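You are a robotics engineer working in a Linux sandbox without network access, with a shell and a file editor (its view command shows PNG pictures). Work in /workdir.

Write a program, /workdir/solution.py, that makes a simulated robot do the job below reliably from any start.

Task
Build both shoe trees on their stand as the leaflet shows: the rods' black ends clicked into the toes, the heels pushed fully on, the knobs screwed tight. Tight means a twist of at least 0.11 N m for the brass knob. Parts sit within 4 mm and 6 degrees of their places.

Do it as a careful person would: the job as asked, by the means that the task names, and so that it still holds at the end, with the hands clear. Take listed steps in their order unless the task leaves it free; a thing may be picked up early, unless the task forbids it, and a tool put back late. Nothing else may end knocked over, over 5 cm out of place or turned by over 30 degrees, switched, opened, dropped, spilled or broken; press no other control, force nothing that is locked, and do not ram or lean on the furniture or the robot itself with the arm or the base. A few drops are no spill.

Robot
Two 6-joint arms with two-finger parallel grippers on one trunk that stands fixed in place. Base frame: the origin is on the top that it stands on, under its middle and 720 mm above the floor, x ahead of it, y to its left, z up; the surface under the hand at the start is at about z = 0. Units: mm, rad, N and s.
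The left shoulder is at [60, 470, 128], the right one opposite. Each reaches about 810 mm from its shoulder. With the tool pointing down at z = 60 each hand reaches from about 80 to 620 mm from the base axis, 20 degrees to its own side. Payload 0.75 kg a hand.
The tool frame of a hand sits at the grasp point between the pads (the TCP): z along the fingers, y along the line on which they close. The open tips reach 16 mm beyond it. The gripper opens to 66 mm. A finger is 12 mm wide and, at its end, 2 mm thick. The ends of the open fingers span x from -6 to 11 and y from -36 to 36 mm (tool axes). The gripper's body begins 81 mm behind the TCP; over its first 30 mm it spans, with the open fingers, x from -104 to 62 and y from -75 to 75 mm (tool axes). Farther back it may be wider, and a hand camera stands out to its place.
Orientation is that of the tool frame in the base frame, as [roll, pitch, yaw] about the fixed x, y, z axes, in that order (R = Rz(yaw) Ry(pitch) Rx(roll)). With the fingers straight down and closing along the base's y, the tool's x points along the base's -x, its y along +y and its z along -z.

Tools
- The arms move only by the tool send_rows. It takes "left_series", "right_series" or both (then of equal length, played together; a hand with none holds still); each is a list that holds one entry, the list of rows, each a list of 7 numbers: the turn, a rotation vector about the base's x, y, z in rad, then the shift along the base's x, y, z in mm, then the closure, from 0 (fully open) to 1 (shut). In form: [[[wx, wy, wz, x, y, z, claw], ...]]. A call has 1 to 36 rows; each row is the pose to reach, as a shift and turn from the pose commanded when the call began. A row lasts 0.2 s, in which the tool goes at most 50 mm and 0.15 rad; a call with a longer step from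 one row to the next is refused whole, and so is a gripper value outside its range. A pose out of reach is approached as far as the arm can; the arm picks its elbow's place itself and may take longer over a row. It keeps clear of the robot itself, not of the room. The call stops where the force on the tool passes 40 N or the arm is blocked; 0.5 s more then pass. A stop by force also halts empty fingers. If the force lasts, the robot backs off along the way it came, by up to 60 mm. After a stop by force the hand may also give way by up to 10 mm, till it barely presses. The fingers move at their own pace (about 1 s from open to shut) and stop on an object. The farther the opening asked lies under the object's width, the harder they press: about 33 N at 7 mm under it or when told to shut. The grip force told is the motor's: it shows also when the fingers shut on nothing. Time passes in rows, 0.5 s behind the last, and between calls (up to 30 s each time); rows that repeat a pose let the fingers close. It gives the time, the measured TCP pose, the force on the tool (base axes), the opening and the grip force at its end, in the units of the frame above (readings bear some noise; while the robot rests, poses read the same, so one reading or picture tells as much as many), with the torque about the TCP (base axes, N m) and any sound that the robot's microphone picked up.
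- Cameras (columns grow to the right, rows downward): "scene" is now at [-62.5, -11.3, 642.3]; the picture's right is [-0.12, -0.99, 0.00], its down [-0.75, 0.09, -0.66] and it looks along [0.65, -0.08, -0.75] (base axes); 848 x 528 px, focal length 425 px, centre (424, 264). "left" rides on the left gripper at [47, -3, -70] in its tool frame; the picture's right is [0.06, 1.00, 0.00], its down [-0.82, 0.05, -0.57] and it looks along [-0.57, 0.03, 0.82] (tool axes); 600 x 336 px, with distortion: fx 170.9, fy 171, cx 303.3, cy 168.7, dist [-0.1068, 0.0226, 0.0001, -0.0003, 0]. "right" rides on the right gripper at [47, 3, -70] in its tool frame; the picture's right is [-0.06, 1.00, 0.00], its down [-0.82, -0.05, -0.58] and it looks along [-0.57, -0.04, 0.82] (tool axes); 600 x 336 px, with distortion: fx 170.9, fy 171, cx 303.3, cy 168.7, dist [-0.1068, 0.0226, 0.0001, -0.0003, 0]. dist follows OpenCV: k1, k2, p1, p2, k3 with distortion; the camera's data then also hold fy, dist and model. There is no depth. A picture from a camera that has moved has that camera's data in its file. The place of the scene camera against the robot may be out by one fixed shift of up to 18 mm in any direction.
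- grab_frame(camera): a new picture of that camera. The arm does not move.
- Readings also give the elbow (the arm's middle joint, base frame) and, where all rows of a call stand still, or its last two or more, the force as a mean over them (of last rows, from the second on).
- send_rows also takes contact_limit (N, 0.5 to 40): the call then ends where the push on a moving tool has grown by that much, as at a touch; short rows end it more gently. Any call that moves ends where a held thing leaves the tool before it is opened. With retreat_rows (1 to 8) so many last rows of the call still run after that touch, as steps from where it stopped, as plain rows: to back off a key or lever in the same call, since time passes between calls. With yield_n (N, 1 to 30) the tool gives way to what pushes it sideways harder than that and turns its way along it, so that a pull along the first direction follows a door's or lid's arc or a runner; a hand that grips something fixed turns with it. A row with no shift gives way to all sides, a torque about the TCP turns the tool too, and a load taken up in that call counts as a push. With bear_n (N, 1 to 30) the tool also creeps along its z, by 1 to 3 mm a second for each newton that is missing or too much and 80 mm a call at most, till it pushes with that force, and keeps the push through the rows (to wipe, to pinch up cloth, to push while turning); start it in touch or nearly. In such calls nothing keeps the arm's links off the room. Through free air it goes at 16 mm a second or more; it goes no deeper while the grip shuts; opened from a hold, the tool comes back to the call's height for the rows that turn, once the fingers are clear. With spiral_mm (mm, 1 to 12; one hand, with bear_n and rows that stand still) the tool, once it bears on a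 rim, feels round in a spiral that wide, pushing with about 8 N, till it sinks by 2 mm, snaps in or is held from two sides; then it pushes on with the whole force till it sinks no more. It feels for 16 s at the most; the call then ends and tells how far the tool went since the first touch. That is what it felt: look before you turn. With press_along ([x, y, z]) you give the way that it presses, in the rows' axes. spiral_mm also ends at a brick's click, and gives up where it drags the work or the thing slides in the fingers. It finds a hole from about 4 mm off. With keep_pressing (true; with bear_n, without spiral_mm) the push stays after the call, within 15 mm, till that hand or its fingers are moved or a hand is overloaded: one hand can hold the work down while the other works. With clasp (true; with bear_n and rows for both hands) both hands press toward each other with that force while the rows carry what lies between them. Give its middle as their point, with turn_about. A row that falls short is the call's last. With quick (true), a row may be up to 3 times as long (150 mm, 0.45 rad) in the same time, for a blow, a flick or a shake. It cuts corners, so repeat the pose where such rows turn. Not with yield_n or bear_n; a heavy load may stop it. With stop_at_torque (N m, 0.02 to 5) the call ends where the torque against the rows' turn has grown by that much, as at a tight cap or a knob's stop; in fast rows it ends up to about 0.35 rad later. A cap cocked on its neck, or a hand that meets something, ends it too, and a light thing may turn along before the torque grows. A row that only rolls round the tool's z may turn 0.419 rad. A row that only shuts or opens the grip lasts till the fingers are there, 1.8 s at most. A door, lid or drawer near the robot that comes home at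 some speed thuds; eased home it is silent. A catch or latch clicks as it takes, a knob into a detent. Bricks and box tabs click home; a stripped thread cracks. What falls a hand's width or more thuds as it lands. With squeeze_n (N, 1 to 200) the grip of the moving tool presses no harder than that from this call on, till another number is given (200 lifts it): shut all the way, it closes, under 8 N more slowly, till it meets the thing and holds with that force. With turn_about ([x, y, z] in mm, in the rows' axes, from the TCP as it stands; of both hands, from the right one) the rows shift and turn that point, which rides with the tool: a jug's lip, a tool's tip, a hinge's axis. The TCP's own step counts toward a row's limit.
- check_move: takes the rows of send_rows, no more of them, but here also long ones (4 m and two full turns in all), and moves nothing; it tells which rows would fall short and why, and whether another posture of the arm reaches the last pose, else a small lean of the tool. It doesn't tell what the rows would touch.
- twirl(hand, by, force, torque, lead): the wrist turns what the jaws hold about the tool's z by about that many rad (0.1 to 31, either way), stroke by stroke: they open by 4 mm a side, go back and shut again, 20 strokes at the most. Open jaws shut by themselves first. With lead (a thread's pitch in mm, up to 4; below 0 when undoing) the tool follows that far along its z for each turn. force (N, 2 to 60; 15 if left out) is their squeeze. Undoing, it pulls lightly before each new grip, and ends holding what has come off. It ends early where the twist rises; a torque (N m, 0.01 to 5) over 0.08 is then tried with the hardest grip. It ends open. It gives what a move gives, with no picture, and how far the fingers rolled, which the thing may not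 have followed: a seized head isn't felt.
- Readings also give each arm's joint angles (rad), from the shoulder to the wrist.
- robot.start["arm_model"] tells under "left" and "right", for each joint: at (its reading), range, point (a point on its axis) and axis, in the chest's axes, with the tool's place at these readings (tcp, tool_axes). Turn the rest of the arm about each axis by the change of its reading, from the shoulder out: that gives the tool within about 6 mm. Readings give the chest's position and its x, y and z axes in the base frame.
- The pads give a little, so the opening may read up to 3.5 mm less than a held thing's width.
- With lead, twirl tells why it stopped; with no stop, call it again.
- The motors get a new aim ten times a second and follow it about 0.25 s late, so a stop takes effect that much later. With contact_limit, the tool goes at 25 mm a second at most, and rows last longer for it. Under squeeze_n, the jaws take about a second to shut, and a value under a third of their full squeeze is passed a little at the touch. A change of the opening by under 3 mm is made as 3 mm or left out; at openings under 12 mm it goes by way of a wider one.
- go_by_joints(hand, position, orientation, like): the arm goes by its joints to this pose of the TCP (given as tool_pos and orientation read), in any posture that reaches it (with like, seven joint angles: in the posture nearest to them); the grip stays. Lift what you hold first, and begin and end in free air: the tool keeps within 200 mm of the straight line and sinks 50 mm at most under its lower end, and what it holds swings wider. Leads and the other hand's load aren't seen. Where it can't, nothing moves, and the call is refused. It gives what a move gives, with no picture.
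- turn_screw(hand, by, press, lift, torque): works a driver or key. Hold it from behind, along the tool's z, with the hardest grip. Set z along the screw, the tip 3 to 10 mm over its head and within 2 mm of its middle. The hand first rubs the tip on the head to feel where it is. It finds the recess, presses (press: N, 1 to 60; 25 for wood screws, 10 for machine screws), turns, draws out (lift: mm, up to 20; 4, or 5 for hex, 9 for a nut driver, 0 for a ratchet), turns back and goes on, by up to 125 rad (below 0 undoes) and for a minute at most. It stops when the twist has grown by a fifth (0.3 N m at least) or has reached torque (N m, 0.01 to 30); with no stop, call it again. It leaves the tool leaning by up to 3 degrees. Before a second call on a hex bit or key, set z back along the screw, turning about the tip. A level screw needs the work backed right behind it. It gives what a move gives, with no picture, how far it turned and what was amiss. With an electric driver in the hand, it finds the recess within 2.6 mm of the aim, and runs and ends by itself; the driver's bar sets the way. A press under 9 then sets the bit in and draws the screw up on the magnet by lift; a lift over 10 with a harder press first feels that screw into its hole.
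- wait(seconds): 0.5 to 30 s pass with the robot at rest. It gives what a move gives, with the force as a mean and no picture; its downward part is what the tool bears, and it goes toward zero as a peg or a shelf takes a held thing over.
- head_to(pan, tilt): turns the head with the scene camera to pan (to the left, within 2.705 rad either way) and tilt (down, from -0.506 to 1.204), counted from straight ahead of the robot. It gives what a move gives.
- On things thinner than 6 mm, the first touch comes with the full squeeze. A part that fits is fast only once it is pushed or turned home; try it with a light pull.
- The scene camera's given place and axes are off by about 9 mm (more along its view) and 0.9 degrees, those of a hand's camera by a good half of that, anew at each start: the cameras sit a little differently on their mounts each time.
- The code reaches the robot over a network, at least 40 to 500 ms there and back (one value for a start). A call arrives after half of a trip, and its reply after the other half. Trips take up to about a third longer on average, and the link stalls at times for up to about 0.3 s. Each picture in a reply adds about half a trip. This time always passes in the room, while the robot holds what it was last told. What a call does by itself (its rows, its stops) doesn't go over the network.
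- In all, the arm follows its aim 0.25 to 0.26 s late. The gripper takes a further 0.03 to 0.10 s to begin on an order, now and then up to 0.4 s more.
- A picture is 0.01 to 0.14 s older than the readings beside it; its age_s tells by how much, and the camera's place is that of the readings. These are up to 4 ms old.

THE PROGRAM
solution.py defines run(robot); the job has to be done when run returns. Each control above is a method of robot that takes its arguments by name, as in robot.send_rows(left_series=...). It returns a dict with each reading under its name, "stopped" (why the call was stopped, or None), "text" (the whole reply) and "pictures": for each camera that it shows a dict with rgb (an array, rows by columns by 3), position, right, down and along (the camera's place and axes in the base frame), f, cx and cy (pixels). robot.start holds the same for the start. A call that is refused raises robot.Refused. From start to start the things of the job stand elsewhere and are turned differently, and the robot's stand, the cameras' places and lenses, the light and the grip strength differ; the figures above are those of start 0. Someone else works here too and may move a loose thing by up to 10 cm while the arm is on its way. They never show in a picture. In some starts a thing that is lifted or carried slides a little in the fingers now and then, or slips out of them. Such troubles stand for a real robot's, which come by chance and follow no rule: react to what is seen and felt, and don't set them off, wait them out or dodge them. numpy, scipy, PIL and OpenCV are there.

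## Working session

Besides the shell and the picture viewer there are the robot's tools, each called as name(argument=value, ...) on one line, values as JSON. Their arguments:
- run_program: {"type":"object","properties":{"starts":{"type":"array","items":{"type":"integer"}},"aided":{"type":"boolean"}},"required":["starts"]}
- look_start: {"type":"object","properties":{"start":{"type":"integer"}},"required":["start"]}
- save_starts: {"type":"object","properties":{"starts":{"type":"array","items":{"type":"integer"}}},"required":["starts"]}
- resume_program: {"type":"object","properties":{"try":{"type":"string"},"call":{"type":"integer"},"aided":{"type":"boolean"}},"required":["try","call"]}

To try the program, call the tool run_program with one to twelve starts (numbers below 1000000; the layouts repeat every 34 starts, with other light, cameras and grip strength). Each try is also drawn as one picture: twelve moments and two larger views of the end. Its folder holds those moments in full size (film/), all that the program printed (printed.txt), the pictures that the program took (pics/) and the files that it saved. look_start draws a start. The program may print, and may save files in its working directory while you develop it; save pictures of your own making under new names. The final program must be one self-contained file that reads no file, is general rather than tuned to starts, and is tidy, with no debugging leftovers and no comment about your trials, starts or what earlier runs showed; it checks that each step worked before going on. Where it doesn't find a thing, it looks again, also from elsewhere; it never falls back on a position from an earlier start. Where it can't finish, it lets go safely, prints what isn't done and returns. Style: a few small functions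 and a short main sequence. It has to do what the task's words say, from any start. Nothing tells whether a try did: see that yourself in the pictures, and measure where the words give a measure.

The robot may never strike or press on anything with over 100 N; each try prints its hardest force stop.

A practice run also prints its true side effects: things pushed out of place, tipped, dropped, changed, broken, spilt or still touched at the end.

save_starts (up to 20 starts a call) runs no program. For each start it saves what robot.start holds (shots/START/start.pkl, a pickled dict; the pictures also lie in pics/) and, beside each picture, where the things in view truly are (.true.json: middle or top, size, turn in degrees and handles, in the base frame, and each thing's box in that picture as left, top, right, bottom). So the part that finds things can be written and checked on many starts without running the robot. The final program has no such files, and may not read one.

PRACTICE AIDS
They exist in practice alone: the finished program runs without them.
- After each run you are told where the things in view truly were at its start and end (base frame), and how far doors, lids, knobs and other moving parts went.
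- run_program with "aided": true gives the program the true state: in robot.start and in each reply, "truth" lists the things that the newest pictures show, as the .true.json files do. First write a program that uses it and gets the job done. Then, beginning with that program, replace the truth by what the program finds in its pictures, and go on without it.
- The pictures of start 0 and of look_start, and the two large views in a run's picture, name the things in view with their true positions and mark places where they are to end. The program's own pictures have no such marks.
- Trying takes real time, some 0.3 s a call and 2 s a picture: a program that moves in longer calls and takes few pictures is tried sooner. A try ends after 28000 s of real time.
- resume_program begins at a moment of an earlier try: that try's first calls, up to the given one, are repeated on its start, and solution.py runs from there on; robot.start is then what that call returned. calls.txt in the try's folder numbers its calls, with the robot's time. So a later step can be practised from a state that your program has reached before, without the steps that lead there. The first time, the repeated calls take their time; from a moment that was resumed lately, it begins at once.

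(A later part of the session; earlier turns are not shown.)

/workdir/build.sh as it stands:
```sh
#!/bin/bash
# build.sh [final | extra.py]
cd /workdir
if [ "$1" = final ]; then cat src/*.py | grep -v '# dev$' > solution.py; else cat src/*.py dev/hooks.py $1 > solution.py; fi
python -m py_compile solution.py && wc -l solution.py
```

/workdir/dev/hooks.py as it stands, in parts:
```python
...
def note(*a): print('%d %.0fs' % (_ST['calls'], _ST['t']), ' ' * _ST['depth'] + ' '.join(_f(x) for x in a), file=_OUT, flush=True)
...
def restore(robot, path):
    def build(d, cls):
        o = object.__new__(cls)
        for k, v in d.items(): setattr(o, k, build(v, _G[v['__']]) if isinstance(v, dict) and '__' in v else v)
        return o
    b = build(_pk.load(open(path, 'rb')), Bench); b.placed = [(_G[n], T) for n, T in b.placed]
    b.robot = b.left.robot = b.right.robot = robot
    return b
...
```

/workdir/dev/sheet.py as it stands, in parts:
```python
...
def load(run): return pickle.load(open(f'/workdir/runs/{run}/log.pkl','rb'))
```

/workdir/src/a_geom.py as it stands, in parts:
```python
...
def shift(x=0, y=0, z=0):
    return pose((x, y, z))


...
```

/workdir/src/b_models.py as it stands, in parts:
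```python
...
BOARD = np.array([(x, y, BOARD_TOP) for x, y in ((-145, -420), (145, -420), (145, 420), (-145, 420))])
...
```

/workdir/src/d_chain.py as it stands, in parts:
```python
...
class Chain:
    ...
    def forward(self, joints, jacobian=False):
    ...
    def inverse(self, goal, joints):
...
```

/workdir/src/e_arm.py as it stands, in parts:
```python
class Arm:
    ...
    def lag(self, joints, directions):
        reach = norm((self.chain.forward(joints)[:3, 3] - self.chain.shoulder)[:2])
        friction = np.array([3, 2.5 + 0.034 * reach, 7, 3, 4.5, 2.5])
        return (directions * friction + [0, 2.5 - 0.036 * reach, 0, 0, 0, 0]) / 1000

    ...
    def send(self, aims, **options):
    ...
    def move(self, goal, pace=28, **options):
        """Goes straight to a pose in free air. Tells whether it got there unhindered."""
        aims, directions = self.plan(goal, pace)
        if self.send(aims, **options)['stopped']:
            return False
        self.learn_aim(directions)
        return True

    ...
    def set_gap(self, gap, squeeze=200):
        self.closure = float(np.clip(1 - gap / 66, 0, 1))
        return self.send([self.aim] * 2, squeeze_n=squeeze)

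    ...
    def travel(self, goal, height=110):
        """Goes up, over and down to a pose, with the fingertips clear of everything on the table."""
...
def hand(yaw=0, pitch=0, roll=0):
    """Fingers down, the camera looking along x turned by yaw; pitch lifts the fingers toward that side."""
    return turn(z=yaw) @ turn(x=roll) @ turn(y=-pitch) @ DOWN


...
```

```bash
cd /workdir/dev; cat > k2.py <<'E'
import pickle, numpy as np
np.set_printoptions(precision=2, suppress=True, linewidth=200)
S=pickle.load(open(f'../runs/009_start6/sends.pkl','rb'))
for s in [s for s in S if s['arm']=='right'][:42]:
    J=s['J'].copy(); J[:3]/=1000
    print(s['call'], s['n'], 'e',np.round((s['aim']-s['q']-s['lag0'])*1000), 'F',np.array(s['F']), 'M',np.array(s['M']), 'JF', J[:3].T@s['F'])
E
python k2.py
```

```text
6 16 e [-0. 10. -9.  0.  3. -4.] F [ -7.6  -8.  -12.9] M [ 0.31 -0.25  0.04] JF [-0.09  1.67  5.37 -0.05  2.19 -0.  ]
28 9 e [ 5. 12. -9.  0.  8. -1.] F [-11.8 -13.  -12.1] M [ 0.24 -0.34 -0.04] JF [ 0.08  2.35  6.29  0.03  3.5  -0.  ]
30 19 e [-5. 13. -6. 10.  1.  3.] F [-18.4 -17.2 -12.5] M [ 0.37 -0.27  0.01] JF [ 0.9   2.8   6.88 -0.19  4.46  0.  ]
32 19 e [-0. 11.  7.  9. -8.  9.] F [-2.5 -4.8  1.6] M [-0.21  0.2   0.03] JF [-0.43 -1.01  0.53 -0.18  1.11  0.  ]
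34 34 e [  2.  -3.   7.  -3. -14.  -3.] F [ 9.9 11.2  3.5] M [-0.37  0.32 -0.05] JF [-0.06 -0.79 -5.36  0.18 -3.03  0.  ]
36 31 e [  5.  13. -13.  -3.   6.   0.] F [-17.  -21.3  -8.8] M [ 0.33 -0.3   0.  ] JF [-0.58  3.43  7.15  0.06  4.5  -0.  ]
38 21 e [  6. -14.  13. -10. -12.  11.] F [ 9.9 14.3  3.5] M [-0.31  0.3  -0.15] JF [ 0.68 -0.96 -5.82 -0.41 -3.51  0.  ]
40 22 e [ -1. -20.  18.   1. -19.  -4.] F [13.4  7.4  2.4] M [-0.26  0.33  0.16] JF [-1.08 -0.41 -4.92  0.35 -3.07  0.  ]
42 24 e [  6.  10.  -7. -12.   3.  -4.] F [-18.6 -17.4  -7.9] M [ 0.31 -0.23 -0.08] JF [ 0.13  2.84  6.85 -0.18  4.62 -0.  ]
44 20 e [  8. -17.  14. -15. -12.  12.] F [10.9 15.3  4.3] M [-0.32  0.22 -0.14] JF [ 0.6  -0.94 -5.79 -0.48 -3.8   0.  ]
46 31 e [-6.  9.  2.  9. -4.  2.] F [-17.9 -17.1  -6.7] M [ 0.27 -0.38  0.03] JF [ 0.48  3.06  6.82  0.09  4.28 -0.  ]
48 19 e [-11. -27.  28.  11. -13.   0.] F [8.6 8.3 5.8] M [ 0.37 -0.26  0.05] JF [-0.17  0.44 -3.38 -0.21 -2.37  0.  ]
117 32 e [  0.  13. -11.   3.  -5. -10.] F [-13.2 -12.6  -1. ] M [-0.32  0.29  0.09] JF [ 0.41  0.94  5.44 -0.3   3.61 -0.  ]
118 4 e [ 1. 17. 10.  4. -9. -8.] F [5.  3.  7.1] M [-0.27  0.35  0.06] JF [-0.77 -3.71 -3.93  0.1  -1.36  0.  ]
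121 4 e [ -0. -19. -11.  -1.   5.   3.] F [-1.9 -2.4 -9.2] M [ 0.3  -0.3  -0.08] JF [-0.13  4.56  3.79 -0.42  0.86 -0.  ]
122 26 e [-12. -15.  18.  16. -11. -12.] F [13.6  6.8  0. ] M [ 0.19 -0.19 -0.01] JF [ 0.36  0.04 -4.47  0.1  -3.04  0.  ]
124 2 e [ -6. -12.  10.   5.  -4.  -3.] F [13.8  7.8  1.3] M [-0.15  0.11 -0.01] JF [ 0.66 -0.42 -5.01  0.25 -3.15  0.  ]
125 26 e [  3. -18.  15.  -9. -10.   6.] F [14.4  6.   1.8] M [-0.21  0.37 -0.02] JF [-0.25 -0.91 -5.42 -0.16 -3.11  0.  ]
126 4 e [ -1.  11.  14.  -5. -13.   5.] F [2.9 2.6 6.3] M [-0.11  0.43  0.  ] JF [ 0.4  -2.35 -2.93  0.17 -0.74  0.  ]
128 8 e [  7.  17.   8.  -6. -10.  10.] F [4.  1.  7.4] M [-0.25  0.35  0.03] JF [-0.27 -2.88 -3.33 -0.16 -0.81  0.  ]
129 2 e [  2.  -1.   8.  -1. -13.   3.] F [3.8 0.5 2.1] M [-0.13  0.24 -0.01] JF [-0.4  -1.01 -1.86 -0.21 -0.72  0.  ]
130 2 e [-4. -0.  1.  2. -2. -6.] F [-0.8  0.2 -1.1] M [-0.1   0.19 -0.03] JF [ 0.18  0.43  0.51  0.09  0.13 -0.  ]
132 6 e [-0. 15.  4. -7.  1. -2.] F [4.  2.5 6.5] M [-0.15  0.37 -0.09] JF [ 0.2  -2.73 -3.34  0.06 -0.94  0.  ]
134 2 e [ 1. 10.  5. -5. -2.  1.] F [-2.6 -0.7  3.5] M [ 0.08 -0.05 -0.06] JF [ 0.16 -0.95  0.2   0.07  0.53 -0.  ]
136 5 e [ -0. -14.  -9.  -0.  -2.   0.] F [ -2.5  -2.3 -10. ] M [ 0.12 -0.44  0.13] JF [-0.36  3.65  3.71 -0.14  0.63 -0.  ]
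138 12 e [ 4. 12. -9.  2.  8. -0.] F [-14.9 -14.9  -3.4] M [ 0.28 -0.19  0.01] JF [-0.58  2.9   7.16 -0.14  4.2  -0.  ]
139 7 e [ 4. 17. -4.  4. -4.  1.] F [-11.8 -12.3   0.5] M [-0.33  0.24  0.03] JF [-0.48  1.03  4.98 -0.14  3.4  -0.  ]
141 2 e [  6.  23. -17.  -3.  15.   6.] F [-15.  -17.7  -2.1] M [ 0.35 -0.15  0.09] JF [-1.1   2.85  7.1   0.01  4.57 -0.  ]
142 2 e [-0. 17. -4.  8. -1. -3.] F [-17.  -19.5  -2. ] M [ 0.22 -0.33  0.01] JF [-1.06  3.01  7.72  0.03  5.09 -0.  ]
143 2 e [ 7.  0. -6.  6. -7.  7.] F [-13.6 -17.   -4.1] M [-0.12 -0.14  0.08] JF [-1.36  3.73  7.12 -0.11  4.22 -0.  ]
144 2 e [ 7. -0.  8.  6. -7.  9.] F [11.   6.5  3.2] M [-0.33  0.32  0.06] JF [-1.5  -2.55 -4.26 -0.85 -2.35  0.  ]
145 2 e [ 6. -0.  1.  5. -9.  2.] F [-12.2 -20.9  -4.2] M [ 0.27 -0.21  0.08] JF [-3.23  3.92  7.66 -0.81  4.61 -0.  ]
146 2 e [ 6.  1.  6.  7. -7. -3.] F [10.9  4.2  3.9] M [-0.28  0.39 -0.01] JF [-2.29 -2.76 -3.96 -1.15 -1.98  0.  ]
147 2 e [ 4. -0.  7.  9. -8. -3.] F [10.4  3.4  4.6] M [-0.34  0.4  -0.03] JF [-2.4  -3.04 -3.89 -1.2  -1.78  0.  ]
148 2 e [ 5.  0. -1.  8. -5. -8.] F [-10.1 -19.   -2.9] M [ 0.19 -0.36  0.03] JF [-3.28  3.07  6.55 -0.89  4.08 -0.  ]
150 8 e [ -90. -291.  559.   -8. -263.  -61.] F [ 9.4 11.9  3.9] M [-0.31  0.34 -0.04] JF [ 0.23 -3.31 -4.12 -0.12 -2.94  0.  ]
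152 2 e [ 0. -0.  0.  0.  0.  0.] F [-0.7 -0.4  0.4] M [-0.08  0.19 -0.05] JF [ 0.16 -0.17  0.04  0.05  0.16 -0.  ]
153 6 e [-6.  5. 11.  3. -8. -2.] F [-12.4 -15.6  -3. ] M [ 0.35 -0.15  0.02] JF [-0.25  2.25  3.41  0.03  3.89 -0.  ]
155 23 e [  3. -17.  15.  -7. -15.  -0.] F [15.7 15.1  1.4] M [-0.4   0.29  0.07] JF [-0.47 -1.05 -6.42  0.38 -4.31  0.  ]
156 4 e [ 2. 20.  4. -3.  3.  1.] F [ 1.8 -0.2  5.6] M [-0.14  0.32  0.03] JF [-0.71 -2.79 -2.13 -0.03 -0.44  0.  ]
159 4 e [ -2. -17. -13.  -2.  10.  -2.] F [ -2.6  -2.3 -11.4] M [ 0.35 -0.3  -0.09] JF [ 0.16  5.66  4.65 -0.4   1.06 -0.  ]
160 27 e [ -8. -13.  -2.   9.  -7.  -9.] F [-3.2 -0.9 -9.6] M [ 0.24 -0.38  0.04] JF [ 0.11  3.87  3.7   0.12  0.66 -0.  ]
```

```bash
cd /workdir/dev; cat > k3.py <<'E'
import pickle, numpy as np
np.set_printoptions(precision=2, suppress=True, linewidth=200)
for st in (0,6,5):
  S=pickle.load(open(f'../runs/009_start{st}/sends.pkl','rb'))
  for arm in ('left','right'):
    R=[s for s in S if s['arm']==arm and 'bear_n' not in s['k'] and 'stopped' not in s['text'] and s['doubt'].max()<5]
    for name in ('pinv3','pinv6','arm3', 'w.1','w.3'):
        A=[];b=[];A2=[];b2=[]
        for s in R:
            J=s['J'].copy(); J[:3]/=1000; e=s['aim']-s['q']-s['lag0']
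            if name=='pinv3': P=np.linalg.pinv(J[:3].T)
            elif name=='pinv6': P=np.linalg.inv(J.T)[:3]
            elif name=='arm3': P=np.c_[np.linalg.inv(J[:3,:3].T),np.zeros((3,3))]
            else:
                lam=float(name[1:]); P=(np.linalg.inv(J@J.T+np.diag([0,0,0,1,1,1])/lam**2*1e-1)@J)[:3]
            A.append(np.c_[-P*e,-P]); b.append(s['F'])
        A=np.vstack(A); b=np.concatenate(b)
        c=np.linalg.lstsq(A,b,rcond=None)[0]
        print(st,arm,name,'kp',c[:6],'off',c[6:],'res %.2f of %.2f'%(np.std(A@c-b),np.std(b)))
E
python k3.py
```

```text
0 left pinv3 kp [    193.94     156.34     328.57     147.61      55.03 -421075.55] off [   1.97   -7.48    8.04   -1.58  -14.84 -416.99] res 6.20 of 8.83
0 left pinv6 kp [116.69 110.6   74.55 170.01  -6.83 -11.92] off [-2.89 -4.41 -4.66 10.99 -2.71  3.65] res 6.43 of 8.83
0 left arm3 kp [  9.77 105.14  67.39   0.     0.     0.  ] off [-0.09 -1.15 -1.65  0.    0.    0.  ] res 7.81 of 8.83
0 left w.1 kp [ 72.63 148.86 320.93  78.96  49.29 626.08] off [  5.62 -11.14   7.94   3.6  -18.24 -84.06] res 5.95 of 8.83
0 left w.3 kp [-24.67 135.09 214.13 -37.45  40.04 221.08] off [ -0.65 -13.04  -0.57   8.39 -17.49  -9.46] res 5.61 of 8.83
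0 right pinv3 kp [     82.68     145.7      336.84     181.84     162.56 -158911.89] off [    1.82    -8.32     9.86    -4.12   -14.88 -1699.19] res 5.48 of 7.93
0 right pinv6 kp [ 79.94 134.97  45.71  97.26 -39.25 -58.16] off [-0.45 -3.22 -3.48  8.52 -2.79  0.21] res 5.88 of 7.93
0 right arm3 kp [ 33.35 109.39  88.13   0.    -0.     0.  ] off [ 0.14 -0.68 -1.13  0.    0.    0.  ] res 6.56 of 7.93
0 right w.1 kp [ 109.96  150.98  310.67  110.41  155.87 -526.28] off [  2.8   -8.93   7.92  -2.53 -14.99 -17.58] res 5.48 of 7.93
0 right w.3 kp [ 117.75  154.47  178.57  115.92  122.83 -107.55] off [  1.52  -9.52  -0.54  -0.88 -12.25  -3.04] res 5.47 of 7.93
6 left pinv3 kp [     60.65     145.93     301.03      89.97     187.15 -138791.95] off [   1.67   -4.84    5.1    -1.95   -7.68 8041.71] res 6.49 of 8.34
6 left pinv6 kp [ 74.6  140.89  81.14 -15.54 -75.59  -0.97] off [ 2.7  -2.73 -2.47  3.21 -1.3  -1.91] res 6.41 of 8.34
6 left arm3 kp [ 21.8  122.22  79.33   0.     0.     0.  ] off [ 0.02 -0.94 -0.88  0.    0.    0.  ] res 7.23 of 8.34
6 left w.1 kp [-70.75 139.27 301.56 -88.12 189.94 745.26] off [  5.26  -6.32   4.35   2.01  -9.02 -76.21] res 6.42 of 8.34
6 left w.3 kp [-171.31  140.62  189.04 -157.51  158.83  214.35] off [  4.49  -7.13  -0.61  -0.32  -7.94 -12.02] res 6.47 of 8.34
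6 right pinv3 kp [    79.29    137.49    512.5     121.92    190.8  -61568.9 ] off [    1.73    -5.71     5.3     -3.79   -10.81 -1567.09] res 4.38 of 7.83
6 right pinv6 kp [ 56.63  81.51 170.78 542.96 -37.72 -41.42] off [ 0.65 -0.93 -1.51  2.24 -0.85 -0.57] res 4.64 of 7.83
6 right arm3 kp [ 38.1   57.14 210.15  -0.     0.     0.  ] off [ 0.09 -0.43 -1.24  0.    0.    0.  ] res 5.52 of 7.83
6 right w.1 kp [ 80.19 132.47 462.97 150.33 193.34 173.26] off [  1.66  -6.55   4.63  -3.23 -10.92  -0.56] res 4.45 of 7.83
6 right w.3 kp [ 90.33 122.5  296.5  175.38 124.38  96.37] off [ 0.78 -6.6  -1.48 -1.89 -8.32  0.39] res 4.65 of 7.83
5 left pinv3 kp [    127.64     148.19     413.84     183.11     287.36 -503013.05] off [   1.49   -5.87    5.     -0.27   -9.53 1715.56] res 5.55 of 8.35
5 left pinv6 kp [124.55 106.48  30.49   2.19 -40.99 -48.68] off [-5.31 -0.7  -0.97  9.36 -0.44  6.06] res 6.39 of 8.35
5 left arm3 kp [ 22.1  109.03  36.47   0.    -0.    -0.  ] off [-0.15 -1.06 -1.64  0.    0.    0.  ] res 7.26 of 8.35
5 left w.1 kp [ 208.6   152.08  366.56  119.42  258.84 -176.28] off [  1.11  -7.51   4.98   4.18 -11.6  -32.1 ] res 5.66 of 8.35
5 left w.3 kp [114.02 144.78 208.77  37.38 188.11  45.01] off [ -3.72  -9.75  -0.51   8.54 -12.9   -1.35] res 5.10 of 8.35
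5 right pinv3 kp [    -62.11     146.28     523.17    -111.19     458.46 -147540.92] off [  2.48  -8.66  10.01  -5.76 -14.92  12.14] res 6.29 of 10.61
5 right pinv6 kp [  19.27   98.97  123.32  337.62 -176.96   12.92] off [ 4.71  0.49 -0.36 -0.26  0.1  -4.69] res 6.70 of 10.61
5 right arm3 kp [ 29.3  125.74  83.52   0.    -0.     0.  ] off [ 0.03 -1.02 -1.72  0.    0.    0.  ] res 8.40 of 10.61
5 right w.1 kp [ -67.91  148.53  472.63 -108.    447.68  120.31] off [  5.21  -9.1    8.23  -6.15 -14.76 -31.81] res 6.27 of 10.61
5 right w.3 kp [ -98.98  160.67  236.76 -186.18  365.63   69.61] off [  5.53 -10.04  -0.29  -5.13 -12.47  -8.08] res 6.46 of 10.61
```

```bash
cd /workdir/dev; cat > k4.py <<'E'
import pickle, numpy as np
np.set_printoptions(precision=2, suppress=True, linewidth=200)
for st in (0,6,5):
  S=pickle.load(open(f'../runs/009_start{st}/sends.pkl','rb'))
  for arm in ('left','right'):
    R=[s for s in S if s['arm']==arm and 'bear_n' not in s['k'] and 'stopped' not in s['text'] and s['doubt'].max()<5]
    best=[]
    for L in np.arange(-.3,.31,.02):
        tau=[];e=[]
        for s in R:
            J=s['J'].copy(); J[:3]/=1000
            Jw=J[:3]+np.cross(J[3:].T, -L*J[3:,5]).T
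            tau.append(Jw.T@s['F']+J[3:].T@s['M']); e.append((s['aim']-s['q']-s['lag0'])*1000)
        tau=np.array(tau); e=np.array(e); out=[]
        for j in range(6):
            A=np.c_[tau[:,j],np.ones(len(e))]; c=np.linalg.lstsq(A,e[:,j],rcond=None)[0]
            out.append((c[0],np.std(A@c-e[:,j]),np.std(tau[:,j])))
        best.append((out[1][1]+out[2][1],L,np.array(out).T))
    b=min(best,key=lambda b:b[0]); print(st,arm,'L %.2f'%b[1],'mrad/Nm',b[2][0],'res',b[2][1],'sd tau',b[2][2])
E
python k4.py; python - <<'E'
import pickle
s=pickle.load(open('/workdir/shots/0/start.pkl','rb'))
print(s['arm_model']['right'])
E
```

```text
0 left L -0.18 mrad/Nm [ -3.34  -6.96  -2.98 -10.19  -5.64   2.35] res [3.43 5.08 8.66 6.08 6.8  4.33] sd tau [0.35 1.74 2.11 0.09 0.33 0.05]
0 right L 0.18 mrad/Nm [-3.27 -6.96 -3.17 -9.28 -4.47 -6.43] res [5.3  5.3  7.51 6.56 7.73 5.9 ] sd tau [0.79 1.93 1.77 0.09 0.34 0.05]
6 left L -0.18 mrad/Nm [-4.85 -6.8  -3.12 -1.77 -5.19 -5.36] res [4.47 5.02 7.86 6.61 6.54 4.98] sd tau [0.39 1.84 1.81 0.09 0.34 0.05]
6 right L 0.18 mrad/Nm [ -2.64  -7.25  -3.83 -14.41  -7.46 -11.37] res [3.88 6.27 6.77 5.34 8.69 5.09] sd tau [0.61 1.69 2.17 0.08 0.31 0.04]
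5 left L -0.16 mrad/Nm [ -6.06  -6.59  -2.32 -13.52  -2.71 -18.04] res [3.43 4.94 7.03 5.94 6.39 5.94] sd tau [0.34 1.61 2.22 0.08 0.41 0.06]
5 right L 0.18 mrad/Nm [ -6.34  -7.66  -3.51 -15.76   4.78  23.57] res [ 4.74  6.33 10.02  7.09  9.34  5.62] sd tau [0.34 2.23 1.96 0.09 0.3  0.04]
{'at': [1.06308, 0.37402, 0.0, 0.96185, 0.00087, 1.81846, 1.06133], 'range': [[-3.05433, 3.05433], [-1.81514, 1.22173], [0.0, 0.0], [0.03491, 3.10669], [-3.05433, 3.05433], [-1.8326, 2.19911], [-3.05433, 3.05433]], 'point': [[60.0, -470.0, -48.0], [60.0, -470.0, 0.0], [60.0, -470.0, 0.0], [140.3, -325.8, 257.5], [234.8, -155.8, 304.1], [282.1, -70.8, 327.3], [281.4, -71.9, 222.6]], 'axis': [[0.0, 0.0, 1.0], [-0.8738, 0.4862, 0.0], [0.0, 0.0, 0.0], [-0.8738, 0.4862, 0.0], [0.4729, 0.8498, 0.2327], [-0.8739, 0.4861, 0.0009], [-0.007, -0.0107, -0.9999]], 'slides': [False, False, False, False, False, False, False], 'tcp': [280.8, -73.0, 127.6], 'tool_axes': [[-1.0, -0.0011, 0.0062], [-0.0012, 0.9999, -0.0107], [-0.0062, -0.0107, -0.9999]]}
```

```bash
cd /workdir
cat > dev/x1.py <<'E'
def dev_run(robot):
    b = restore(robot, '/workdir/runs/009_start0/cp_cal.pkl')
    arm = b.right
    C = np.array([6, 7, 4.4, 14, 10, 20]) / 1000
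    def force(q, f):
        J = arm.chain.forward(q, True)[1]
        return C * (J[:3].T @ f) / 1000
    def rep(tag):
        r = _ST['last']; note(tag, arm.pose, 'F', np.array(r['right_force']), 'M', np.array(r['right_torque'])*10, 'e', (arm.aim - arm.joints - arm.lag(arm.joints, 0)) * 1000)
    arm.set_gap(0)
    # jitter test: raw straight steps
    T = shift(50, -70, 70) @ hand(90, 30)
    arm.travel(T @ shift(z=-30)); arm.move(shift(y=-20) @ T); arm.move(T, pace=6); rep('start')
    for n, d in ((2, 3),) * 8 + ((6, 3),) * 6 + ((2, 0),) * 4:
        A = arm.chain.forward(arm.aim)
        arm.send([arm.chain.inverse(shift(y=d * (k + 1) / n) @ A, arm.aim) for k in range(n)]); rep('step %d %d' % (n, d))
    for T in (shift(0, -70, 32.6) @ hand(90, 30) @ shift(z=-16), shift(-40, -90, 32.6) @ hand(45, 0) @ shift(z=-16)):
        arm.move(shift(z=30) @ T); arm.move(shift(z=-2) @ T, pace=6); rep('touch')
        q = arm.joints
        for f in ((0,0,-8),(0,0,-16),(0,0,-24),(6,0,-24),(12,0,-24),(0,0,-24),(-6,0,-24),(-12,0,-24),(0,0,-24),(0,6,-24),(0,12,-24),(0,0,-24),(0,-6,-24),(0,-12,-24),(0,0,-24),(0,0,-12),(0,0,0)):
            aim = q + arm.lag(q, 0) + force(q, np.array(f, float))
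            a0 = arm.aim
            arm.send([a0 + (aim - a0) * k / 4 for k in (1, 2, 3, 4, 4, 4)]); rep('f %s' % (f,))
        arm.move(shift(z=30) @ T)
    # sliding force of the board: push the stand's rear face
    T = shift(0, -158, 20) @ hand(90, 30) @ shift(z=-16)
    arm.move(shift(y=-6, z=40) @ T); arm.move(shift(y=-12) @ T, pace=8); arm.move(T, pace=6); rep('behind')
    for k in range(22):
        A = arm.chain.forward(arm.aim)
        arm.send([arm.chain.inverse(shift(y=2 * (k + 1) / 2) @ A, arm.aim) for k in range(2)]); rep('push')
    arm.move(shift(y=-20, z=60) @ T)
E
./build.sh dev/x1.py; sed -n 46,50p runs/009_start0/calls.txt | cut -c1-200
```

```text
1130 solution.py
46 146.9 s send_rows
47 147.3 s grab_frame
48 154.3 s send_rows
49 154.6 s grab_frame
50 158.5 s send_rows
```

resume_program(try="009_start0", call=48)

```text
start 0: the program ran to its end; ended at 331 s after 91 calls; force stops 7, the hardest at 45 N; side effects: none; picture: runs/010_start0/film.png
truly, at the start (base frame, mm): cedar toe piece middle [288.0, 232.0, 35.0], turned -5.0 degrees; cedar heel piece middle [220.0, -473.0, 30.0], turned -24.0 degrees; cedar toe piece middle [402.0, 232.0, 35.0], turned 5.0 degrees; cedar heel piece middle [309.0, -487.0, 26.0], turned -30.0 degrees; steel rod middle [271.0, -267.0, 23.0], turned 0.0 degrees; steel rod middle [321.0, -267.0, 23.0], turned 0.0 degrees; brass knob middle [389.0, 374.0, 20.0], turned -64.0 degrees; steel rod middle [371.0, -267.0, 23.0], turned 0.0 degrees; steel rod middle [421.0, -267.0, 23.0], turned 0.0 degrees; brass knob middle [482.0, 326.0, 20.0], turned -60.0 degrees; shoe tree stand middle [345.0, -25.0, 29.0], turned -90.0 degrees; grey work board middle [345.0, -25.0, 12.0],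 turned -90.0 degrees; leaflet middle [619.0, 360.0, 133.0], turned -90.0 degrees; yellow football shirt middle [627.0, -15.0, 35.0], its own corners (two of the hem, then the upper outer ends) [[546.0, -11.0, 2.0], [622.0, 8.0, 1.0], [643.0, -113.0, 1.0], [566.0, 58.0, 3.0]], the middle of its top edge [719.0, -68.0, 2.0], 17% lying open
truly, at the end (base frame, mm): cedar toe piece middle [289.0, 263.0, 35.0], turned -5.0 degrees; cedar heel piece middle [220.0, -472.0, 26.0], turned -25.0 degrees; cedar toe piece middle [402.0, 263.0, 35.0], turned 5.0 degrees; cedar heel piece middle [309.0, -487.0, 26.0], turned -30.0 degrees; steel rod middle [271.0, -237.0, 23.0], turned 0.0 degrees; steel rod middle [321.0, -237.0, 23.0], turned 0.0 degrees; brass knob middle [389.0, 405.0, 20.0], turned -64.0 degrees; steel rod middle [371.0, -237.0, 23.0], turned 0.0 degrees; steel rod middle [421.0, -237.0, 23.0], turned 0.0 degrees; brass knob middle [482.0, 357.0, 20.0], turned -60.0 degrees; shoe tree stand middle [345.0, 7.0, 29.0], turned -90.0 degrees; grey work board middle [345.0, 7.0, 12.0], turned -90.0 degrees; leaflet middle [619.0, -410.0, 133.0], turned -90.0 degrees; yellow football shirt middle [627.0, -15.0, 35.0], its own corners (two of the hem, then the upper outer ends) [[546.0, -11.0, 2.0], [622.0, 8.0, 1.0], [643.0, -113.0, 1.0], [566.0, 58.0, 3.0]], the middle of its top edge [719.0, -68.0, 2.0], 17% lying open; leaflet middle [619.0, 360.0, 133.0], turned -90.0 degrees
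```

```bash
cd /workdir; sed -E 's/stops so far[^{]*\{.*//' runs/010_start0/log.txt | grep -v "# send_rows {}   $" | cut -c1-200
```

```text
1 156s set_gap right 0 ->  gap 0.00 N 24.50
3 167s move right <50.0 -85.0 96.0 | h90.0 z(0.0 30.0 -)> -> True err [-2.4 -0.7 -0.5 -0.1  0.5 -0.4] F [-11.8 -10.    1.1] gap 0.00
4 169s move right <50.0 -90.0 70.0 | h90.0 z(0.0 30.0 -)> -> True err [-0.7 -1.2 -0.3  0.   0.2  0. ] F [1.2 2.1 6.2] gap 0.00
5 171s move right <50.0 -70.0 70.0 | h90.0 z(0.0 30.0 -)> -> True err [-1.  -1.7 -1.8 -0.2  0.   0.1] F [-12.7 -10.1  -1.1] gap 0.00
5 171s start <49.0 -71.7 68.2 | h90.1 z(-0.1 29.8 -)> F [-12.7 -10.1  -1.1] M [ 1.1 -1.2 -0.7] e [  3.3  20.1 -10.4  -2.5   5.8   3.9]
6 172s step 2 3 <50.0 -68.0 69.3 | h90.0 z(0.0 29.9 -)> F [-12.6  -9.9  -1.1] M [ 1.8 -2.6 -2.2] e [ 3.8 19.4 -5.7 -2.5  4.   2.9]
7 174s step 2 3 <49.9 -65.1 69.4 | h89.9 z(0.1 29.8 -)> F [-12.5 -10.8  -0.8] M [ 1.8 -3.1 -2.4] e [ 3.2 20.2 -6.1  0.4  4.3 -1.6]
8 175s step 2 3 <49.5 -62.2 69.6 | h89.9 z(0.1 29.9 -)> F [-12.4 -10.3  -1. ] M [ 1.7 -2.8 -1.8] e [ 3.1 21.7 -7.7  0.4  4.5 -1.6]
9 176s step 2 3 <48.1 -60.0 68.7 | h90.0 z(-0.0 29.8 -)> F [-11.7 -11.1   0. ] M [ 1.  -0.3 -0.2] e [  2.5  23.7 -13.7   0.1   5.3   1.4]
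10 177s step 2 3 <49.0 -55.8 68.8 | h90.0 z(0.1 29.9 -)> F [-13.2 -11.2   0.3] M [ 1.5 -1.3 -1.1] e [ 2.2 20.6 -8.6 -0.7  5.7  1.1]
11 178s step 2 3 <48.6 -53.3 68.9 | h90.0 z(0.1 29.8 -)> F [-11.8 -10.6   0.6] M [ 1.2 -1.6 -1.1] e [  2.1  22.3 -10.6   1.5   5.2  -0.5]
12 180s step 2 3 <49.1 -50.3 68.2 | h90.0 z(0.1 29.8 -)> F [-11.7 -11.3  -0.3] M [ 1.2 -0.8 -1. ] e [ 3.1 20.2 -9.6  0.8  5.6  1.3]
13 181s step 2 3 <50.1 -48.1 68.5 | h89.9 z(0.2 30.0 -)> F [-13.1 -10.8  -1.3] M [ 2.  -2.6 -1.9] e [  5.5  21.7 -11.8  -0.5   8.7   4.6]
14 183s step 6 3 <49.6 -43.6 67.8 | h90.0 z(0.1 29.9 -)> F [-12.7 -11.8   0.2] M [ 2.  -2.  -1.5] e [ 2.9 17.2 -6.1  1.   5.5  0.8]
15 185s step 6 3 <49.0 -40.3 68.4 | h89.9 z(0.1 29.9 -)> F [-12.7 -11.5  -0.3] M [ 1.6 -1.8 -1.6] e [ 1.4 19.7 -8.   2.   6.7 -3. ]
16 187s step 6 3 <48.6 -37.7 67.5 | h90.0 z(-0.0 29.9 -)> F [-11.9 -11.   -0.5] M [ 1.1 -0.5 -0.4] e [ 2.7 18.8 -9.8 -1.2  5.7  2.9]
17 189s step 6 3 <47.9 -35.1 69.0 | h90.0 z(-0.0 30.0 -)> F [-12.4 -11.1   0.9] M [ 1.3  0.2 -0.7] e [  2.3  23.4 -12.   -0.    3.9   0.9]
18 191s step 6 3 <49.4 -31.4 69.3 | h90.0 z(0.1 30.1 -)> F [-12.9 -11.1  -0.2] M [ 2.1 -2.4 -2.4] e [ 3.5 20.4 -6.6 -0.2  4.1  1.2]
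19 193s step 6 3 <49.1 -27.8 68.8 | h89.9 z(0.1 30.0 -)> F [-12.  -12.   -0.4] M [ 1.9 -2.2 -1.2] e [ 2.1 18.6 -4.6  1.5  2.9 -3. ]
20 194s step 2 0 <49.1 -27.5 68.9 | h89.9 z(0.1 30.0 -)> F [-10.4 -10.1   0. ] M [ 1.6 -1.3 -1.1] e [ 1.2 18.5 -3.9  2.8  3.6 -3.1]
21 196s step 2 0 <49.1 -27.3 68.9 | h89.9 z(0.1 30.0 -)> F [-8.2 -9.   0.5] M [ 1.8 -1.2 -1.2] e [ 0.9 18.1 -3.3  3.   3.5 -3.6]
22 197s step 2 0 <48.9 -27.3 68.7 | h90.0 z(0.1 30.2 -)> F [-8.3 -8.2  0.7] M [ 1.3 -1.1 -0.8] e [ 1.5 18.8 -6.3 -1.5  6.7  1.1]
23 198s step 2 0 <48.9 -27.1 68.7 | h90.0 z(0.1 30.2 -)> F [-7.9 -7.6  1.2] M [ 1.2 -0.8 -0.9] e [ 1.2 18.4 -5.6 -1.3  6.6  0.5]
24 200s move right <-0.0 -78.0 76.5 | h90.0 z(0.0 30.0 -)> -> True err [ 2.4 -0.7  2.2  0.2 -0.2  0.2] F [11.8 10.7 -2.5] gap 0.00
25 203s move right <-0.0 -78.0 44.5 | h90.0 z(0.0 30.0 -)> -> True err [ 1.9  1.8  7.1  0.8 -0.2 -0.5] F [ 4.4 -0.3 15. ] gap 0.00
25 203s touch <1.9 -76.2 51.5 | h89.5 z(0.4 30.8 -)> F [ 4.4 -0.3 15. ] M [-2.4  2.6  2.4] e [ 3.9 23.2  9.2 -0.6 -5.8 -4.5]
26 205s f (0, 0, -8) <2.0 -75.9 51.5 | h89.6 z(0.5 30.9 -)> F [ 4.6  2.1 13.4] M [-1.8  1.   2.7] e [-0.3 25.6 10.5 -9.9  3.5  5.2]
27 207s f (0, 0, -16) <2.0 -75.9 51.6 | h89.3 z(0.7 30.9 -)> F [ 5.7  3.7 29. ] M [-2.7 -0.2  2.2] e [ -1.8  53.1  19.2 -14.7   9.7  -1.5]
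28 209s   # send_rows {} STOP stopped in row 6 (right hand): the force on the tool passed its limit at 45 N (the readings are from after the stop); the commanded pose is now the measured one 
28 209s f (0, 0, -24) <1.9 -75.9 51.6 | h89.3 z(0.7 31.1 -)> F [ 1.9 -0.6  1. ] M [-0.2  3.7  1.5] e [ 0. -0.  0.  0.  0.  0.]
29 211s f (6, 0, -24) <2.2 -75.9 51.7 | h89.0 z(0.9 31.0 -)> F [-4.2  1.6 35.4] M [-2.2 -2.4  0.4] e [-14.7  77.5  21.1 -28.2   3.8  -4.1]
30 213s f (12, 0, -24) <2.4 -75.6 51.7 | h88.6 z(0.7 31.0 -)> F [-17.4  -5.1  31.5] M [ 2.1 -0.7 -2. ] e [-27.7  73.4  17.5 -29.4 -11.6 -13.4]
31 215s f (0, 0, -24) <2.3 -76.4 51.8 | h89.2 z(0.7 31.1 -)> F [ 5.5  5.1 35.8] M [-1.7 -4.9 -0.2] e [  1.2  79.4  28.1 -30.6  11.5   4.8]
32 217s f (-6, 0, -24) <2.2 -76.5 51.8 | h89.0 z(0.7 31.1 -)> F [ 4.5 -0.8 32.5] M [ 2.1 -8.9 -3.7] e [ 14.3  82.4  33.6 -28.9  24.4   1.4]
33 219s f (-12, 0, -24) <1.6 -76.9 51.8 | h89.2 z(0.4 31.0 -)> F [ 9.2  0.4 33. ] M [  2.2 -10.7  -3.7] e [ 28.   84.6  42.1 -23.5  28.7   0.4]
34 221s f (0, 0, -24) <1.5 -76.5 51.7 | h89.2 z(0.4 31.0 -)> F [ 4.7  5.4 37.7] M [-3.3 -1.7  2.4] e [  0.8  79.2  29.2 -28.4   5.9  -0.5]
35 223s f (0, 6, -24) <1.5 -76.6 51.7 | h89.1 z(0.4 31.0 -)> F [-1.7 -7.6 36.7] M [-2.1 -2.3  0.2] e [ 11.3  77.6  22.5 -19.7   4.2  -2.5]
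36 225s f (0, 12, -24) <1.4 -76.6 51.8 | h88.9 z(0.5 30.9 -)> F [ -7.2 -17.3  32.1] M [-0.8 -5.1 -2.5] e [20.8 75.9 16.8 -6.9  2.1 -8.4]
37 227s f (0, 0, -24) <1.5 -76.4 51.8 | h89.3 z(0.4 31.0 -)> F [ 2.2  3.5 36.5] M [-2.1 -3.4  1.6] e [  0.8  79.3  29.1 -29.6   6.1   2.3]
38 229s f (0, -6, -24) <1.5 -76.4 51.8 | h89.1 z(0.4 31.1 -)> F [ 4.9  7.3 35.4] M [ 0.9 -3.1  0.3] e [ -9.6  81.4  34.7 -39.4   9.   -0.4]
39 231s   # send_rows {} STOP stopped in row 4 (right hand): the force on the tool passed its limit at 40 N (the readings are from after the stop); the commanded pose is now the measured one 
39 231s f (0, -12, -24) <1.3 -75.9 51.5 | h89.2 z(0.2 31.2 -)> F [-5.2 -2.4  0.1] M [ 0.2 -4.3 -1.4] e [0. 0. 0. 0. 0. 0.]
40 233s   # send_rows {} STOP stopped in row 6 (right hand): the force on the tool passed its limit at 44 N (the readings are from after the stop); the commanded pose is now the measured one 
40 233s f (0, 0, -24) <1.3 -75.9 51.5 | h89.0 z(0.4 31.2 -)> F [-3.8 -2.9 -0.4] M [ 0.3 -3.8 -1.8] e [0. 0. 0. 0. 0. 0.]
41 235s f (0, 0, -12) <1.4 -75.9 51.6 | h89.2 z(0.6 30.9 -)> F [-2.8 -3.4 15.7] M [ 0.7 -0.3 -0.2] e [ -2.   40.4  13.5 -11.4   6.8  -5.7]
42 237s f (0, 0, 0) <1.5 -75.7 51.5 | h89.4 z(0.6 31.0 -)> F [3.7 2.3 0.9] M [-1.   2.3  1.3] e [-2.   1.4 -3.3 -2.3  6.   1.1]
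43 239s move right <-0.0 -78.0 76.5 | h90.0 z(0.0 30.0 -)> -> True err [-0.1  0.1 -3.3 -0.4  0.2  0.2] F [ -0.3  -0.5 -10.2] gap 0.00
45 248s move right <-40.0 -90.0 78.6 | h45.0 z(0.0 0.0 -)> -> True err [ 1.  -0.6  1.2 -0.6 -0.3  0. ] F [-4.  -8.1 -0.6] gap 0.00
46 251s move right <-40.0 -90.0 46.6 | h45.0 z(0.0 0.0 -)> -> True err [-0.1 -0.9  2.4 -0.6 -0.1  0.3] F [ 0.2  1.2 13.6] gap 0.00
46 251s touch <-40.1 -90.9 49.0 | h45.3 z(0.1 -0.6 -)> F [ 0.2  1.2 13.6] M [-3.6  1.4  1.1] e [ -3.9  17.7   9.7   6.2 -11.   -2.9]
47 253s f (0, 0, -8) <-40.0 -91.0 49.0 | h45.3 z(0.2 -0.4 -)> F [ 0.4  0.4 12.7] M [0.9 0.2 0.3] e [-0.1 26.2  5.3  0.1  4.4 -0.3]
48 255s f (0, 0, -16) <-40.1 -91.1 49.1 | h45.3 z(0.4 -0.2 -)> F [ 7.4  8.8 27.3] M [-3.5  1.7  0.6] e [-0.4 53.4  9.1  0.5 10.3 -0.9]
49 257s   # send_rows {} STOP stopped in row 6 (right hand): the force on the tool passed its limit at 40 N (the readings are from after the stop); the commanded pose is now the measured one 
49 257s f (0, 0, -24) <-40.2 -90.9 49.0 | h45.3 z(0.4 -0.2 -)> F [-4.3 -4.1 -1.2] M [ 2.4 -3.1  0.3] e [0. 0. 0. 0. 0. 0.]
50 259s f (6, 0, -24) <-40.0 -90.9 49.1 | h45.3 z(0.4 -0.4 -)> F [-10.6  -5.4  34.2] M [ 2.  -3.4  1.1] e [-13.6  73.1  16.2 -10.8  -1.5  -2.4]
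51 261s f (12, 0, -24) <-39.9 -90.6 49.1 | h45.3 z(0.4 -0.4 -)> F [-14.4  -2.8  35.4] M [ 0.  -1.3  0.2] e [-26.1  69.1  14.2 -23.5 -12.   -2.3]
52 263s f (0, 0, -24) <-39.7 -91.1 49.2 | h45.3 z(0.4 -0.5 -)> F [-3.3 -3.8 34.1] M [ 3.7 -6.3  0.9] e [-0.7 74.1 23.5  1.9  2.7 -2.3]
53 265s   # send_rows {} STOP stopped in row 4 (right hand): the force on the tool passed its limit at 40 N (the readings are from after the stop); the commanded pose is now the measured one 
53 265s f (-6, 0, -24) <-39.9 -90.9 48.9 | h45.2 z(0.2 -0.5 -)> F [-3.8 -4.7 -0.8] M [ 3.5 -2.6 -0.2] e [0. 0. 0. 0. 0. 0.]
54 267s f (-12, 0, -24) <-39.6 -91.6 49.4 | h45.3 z(0.3 -0.5 -)> F [12.5  2.8 36.4] M [-0.1 -6.1  0.9] e [25.  78.5 33.9 26.  15.9 -1.5]
55 269s f (0, 0, -24) <-39.7 -91.1 49.4 | h45.3 z(0.3 -0.5 -)> F [-1.2 -1.7 34.2] M [ 4.1 -4.   0.3] e [-0.6 73.8 24.7  1.7  0.8 -2.2]
56 271s f (0, 6, -24) <-39.7 -91.3 49.3 | h45.3 z(0.3 -0.5 -)> F [ 7.5  3.5 39. ] M [-3.   0.2  0.4] e [ 8.4 71.2 17.1 11.1 -8.2 -2.1]
57 273s f (0, 12, -24) <-39.8 -91.1 49.3 | h45.3 z(0.3 -0.5 -)> F [ -6.5 -19.1  33.5] M [ 0.  -3.5  0.9] e [ 17.   68.5  10.1  20.5 -17.7  -2.4]
58 275s   # send_rows {} STOP stopped in row 6 (right hand): the force on the tool passed its limit at 42 N (the readings are from after the stop); the commanded pose is now the measured one 
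58 275s f (0, 0, -24) <-40.0 -90.7 49.2 | h45.3 z(0.2 -0.5 -)> F [-4.  -5.  -1.7] M [ 3.3 -1.3 -0.5] e [ 0. -0.  0.  0.  0.  0.]
59 277s f (0, -6, -24) <-39.6 -91.0 49.5 | h45.3 z(0.4 -0.7 -)> F [ 0.1  7.2 34.9] M [ 1.9 -4.6  1. ] e [-10.3  75.3  34.   -5.8   7.8  -2.8]
60 279s   # send_rows {} STOP stopped in row 4 (right hand): the force on the tool passed its limit at 42 N (the readings are from after the stop); the commanded pose is now the measured one 
60 279s f (0, -12, -24) <-39.9 -90.9 49.2 | h45.3 z(0.2 -0.5 -)> F [-4.2 -5.1 -1.1] M [ 2.8 -2.4  0.3] e [ 0. -0.  0.  0.  0.  0.]
61 281s f (0, 0, -24) <-39.6 -91.1 49.4 | h45.2 z(0.5 -0.6 -)> F [ 1.1  0.4 37.3] M [ 0.5 -1.8  0.6] e [-1.4 73.9 24.5  4.   1.4 -4.9]
62 283s f (0, 0, -12) <-39.8 -90.9 49.4 | h45.2 z(0.5 -0.6 -)> F [-4.1 -5.6 18.8] M [ 3.3 -4.2  0.8] e [-1.9 37.9 11.4  5.2  2.5 -5.3]
63 285s f (0, 0, 0) <-39.8 -90.9 49.3 | h45.2 z(0.3 -0.6 -)> F [0.1 0.5 0.2] M [ 0.6 -1.5  0.3] e [-1.1  1.1 -0.9  3.8  2.1 -3.6]
64 286s move right <-40.0 -90.0 78.6 | h45.0 z(0.0 0.0 -)> -> True err [ 0.8 -0.1 -4.6 -0.4  0.3  0.1] F [-0.5  1.1 -9.7] gap 0.00
66 297s move right <-0.0 -172.0 73.9 | h90.0 z(0.0 30.0 -)> -> True err [-2.2 -0.6  2.9  0.5  0.5  0.1] F [13.2  7.6 -3.1] gap 0.00
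67 300s move right <-0.0 -178.0 33.9 | h90.0 z(0.0 30.0 -)> -> True err [-0.3  1.3  1.3  0.4  0.3  0.2] F [2.8 1.4 7.1] gap 0.00
68 302s move right <-0.0 -166.0 33.9 | h90.0 z(0.0 30.0 -)> -> True err [ 1.4  0.3  0.8 -0.   0.  -0. ] F [-10.   -7.4   1.6] gap 0.00
68 302s behind <1.4 -165.7 34.6 | h90.0 z(-0.0 30.0 -)> F [-10.   -7.4   1.6] M [ 0.8  0.6 -0.1] e [ 3.6 15.4 -4.2 -1.  -6.5  0.5]
69 303s push <0.8 -164.2 33.4 | h90.2 z(-0.2 30.0 -)> F [-9.4 -7.6  2.1] M [0.2 2.9 2.1] e [ 5.  13.  -6.  -4.3 -7.4  7.9]
70 304s push <0.1 -162.6 34.0 | h90.1 z(-0.2 30.0 -)> F [-9.3 -5.9  2.3] M [1.  2.5 1. ] e [ 5.4 16.  -8.2 -4.1 -9.1  5.9]
71 305s push <1.0 -161.3 34.1 | h89.8 z(0.3 30.0 -)> F [-7.7 -8.5  3. ] M [0.7 3.6 1.7] e [  5.7  19.3 -12.5  -4.4   0.6   5.2]
72 306s push <1.8 -161.3 34.1 | h89.6 z(0.5 29.9 -)> F [-8.2 -9.   2.6] M [0.8 4.2 1.9] e [  9.9  21.9 -15.8  -1.4   2.2   5.8]
73 308s push <2.0 -161.4 32.4 | h89.5 z(0.5 29.6 -)> F [ -9.5 -14.    3.2] M [0.8 4.2 1.4] e [ 13.6  20.2 -18.6   2.2   3.2   4.4]
74 309s push <2.0 -160.5 32.7 | h89.3 z(0.5 29.6 -)> F [-10.4 -14.6   2.3] M [0.4 3.7 1.2] e [ 15.4  22.7 -20.7   5.5   2.8   1.3]
75 310s push <2.5 -160.3 32.8 | h89.3 z(0.6 29.4 -)> F [ -9.2 -16.4   3. ] M [-0.2  4.   1.1] e [ 18.6  24.8 -22.5  10.7   2.5  -0.4]
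76 311s push <2.3 -157.9 32.4 | h89.3 z(0.5 29.4 -)> F [ -9.8 -16.6   2.1] M [0.1 4.3 1.7] e [ 18.1  23.4 -21.8   9.8   1.2   0.2]
77 312s push <2.8 -155.6 31.9 | h89.3 z(0.5 29.4 -)> F [ -9.3 -17.5   2.6] M [-0.1  4.   1.7] e [ 18.   20.7 -20.2   8.8   2.1   1.4]
78 314s push <2.9 -153.5 32.5 | h89.3 z(0.5 29.5 -)> F [-10.  -16.6   3.2] M [0.1 3.9 1.5] e [ 18.1  22.  -19.4  10.4   0.6  -0.7]
79 315s push <2.7 -151.8 31.7 | h89.4 z(0.5 29.4 -)> F [-11.  -16.    3.3] M [0.  4.7 1.5] e [ 18.5  20.8 -20.6  10.    0.8   2.7]
80 316s push <2.5 -149.6 32.4 | h89.4 z(0.5 29.4 -)> F [-10.6 -16.3   3.2] M [0.  4.8 1.5] e [ 17.8  22.5 -20.   11.7  -0.4  -0.3]
81 317s push <3.1 -147.7 32.8 | h89.4 z(0.5 29.4 -)> F [-10.3 -15.5   2.4] M [0.1 2.8 0.7] e [ 19.1  22.3 -18.3  12.9  -2.2  -0.7]
82 318s push <2.7 -144.5 32.4 | h89.4 z(0.5 29.5 -)> F [ -9.8 -16.1   2.7] M [0.1 4.2 1.6] e [ 15.7  20.8 -17.8  12.    0.2  -2.5]
83 320s push <3.1 -144.2 32.1 | h89.3 z(0.6 29.5 -)> F [-10.3 -16.6   3.3] M [0.1 4.1 1.5] e [ 19.9  22.3 -21.3  10.2   0.5   1.7]
84 321s push <2.9 -140.8 32.9 | h89.4 z(0.5 29.6 -)> F [ -8.7 -16.7   2.7] M [-0.7  4.   2.5] e [ 17.1  22.4 -18.4  11.1  -1.2  -1. ]
85 322s push <3.3 -138.7 32.6 | h89.3 z(0.6 29.6 -)> F [-10.6 -16.6   1.7] M [0.  3.2 0.9] e [ 17.5  21.1 -17.9  10.3   0.3  -1.3]
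86 323s push <3.1 -135.9 32.9 | h89.3 z(0.6 29.6 -)> F [-10.  -17.3   1.8] M [-0.2  3.6  1.1] e [ 15.2  21.2 -16.6  11.3   0.5  -4.6]
87 325s push <3.6 -134.7 32.1 | h89.3 z(0.6 29.5 -)> F [ -9.7 -16.9   2.7] M [-0.2  4.1  2. ] e [ 17.3  19.6 -16.7  12.9   0.3  -3.6]
88 326s push <2.8 -132.7 31.7 | h89.5 z(0.6 29.5 -)> F [ -8.7 -16.    3.4] M [-0.6  3.7  2.5] e [ 16.1  20.4 -20.   11.3   2.6   1.1]
89 327s push <3.1 -132.1 30.8 | h89.4 z(0.6 29.5 -)> F [-10.7 -17.5   2.5] M [-0.7  3.7  1.7] e [ 20.   19.7 -22.6   8.    1.9   6.7]
90 328s push <3.6 -129.3 31.2 | h89.3 z(0.6 29.6 -)> F [ -9.8 -17.3   3.3] M [-0.1  4.4  1.9] e [ 19.3  18.  -18.5   9.3   0.2   1.5]
91 330s move right <-0.0 -186.0 93.9 | h90.0 z(0.0 30.0 -)> -> True err [-1.2 -0.7 -1.5 -0.1  0.1 -0.1] F [12.6  8.3 -5.1] gap 0.00
91 330s END cpu 4.10
```

```bash
cd /workdir
cd dev; cat pv.py; python pv.py 009_start0 43 51 26 32
```

```text
"""pv.py run n1 n2 ... [-c size] : sheet of logged pictures with fit traces"""
import sys; from core import *
def getpic(run,n):
    d=pickle.load(open(glob.glob(f'/workdir/runs/{run}*/p{int(n):03d}.pkl')[0],'rb')); p=Picture(d['data']); p.pose=d['pose']; p.tool=d['tool']; p.joints=d['joints']; p.traces=d['traces']
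    p.free=np.unpackbits(d['free'])[:p.free.size].reshape(p.free.shape); return p
if __name__=='__main__':
    a=sys.argv[1:]; size=None
    if '-c' in a: k=a.index('-c'); size=int(a[k+1]); a=a[:k]+a[k+2:]
    ims=[];lab=[]
    for x in a:
        if '_start' in x: run=x; continue
        p=getpic(run,x); rgb=255*(np.clip(p.rgb,0,255)/255)**.8*(1-.15*(1-p.free[...,None])*np.array([1,1,0])); lab.append(x)
        if size:
            sc=max(1,round(400/size)); im=show(rgb,p.traces[-1:],sc); c=np.median(p.traces[-1][0],0) if p.traces else np.array([300,168])
            c=np.int32(np.clip(c,size/2,np.array(rgb.shape[1::-1])-size/2)*sc); h=size*sc//2; ims.append(im[c[1]-h:c[1]+h,c[0]-h:c[0]+h])
        else: ims.append(cv2.resize(show(rgb,p.traces,2),(750,420),interpolation=cv2.INTER_AREA))
    sheet(ims,min(len(ims),4 if size else 2),'/workdir/v/a.png',flip=False,labels=lab)
```

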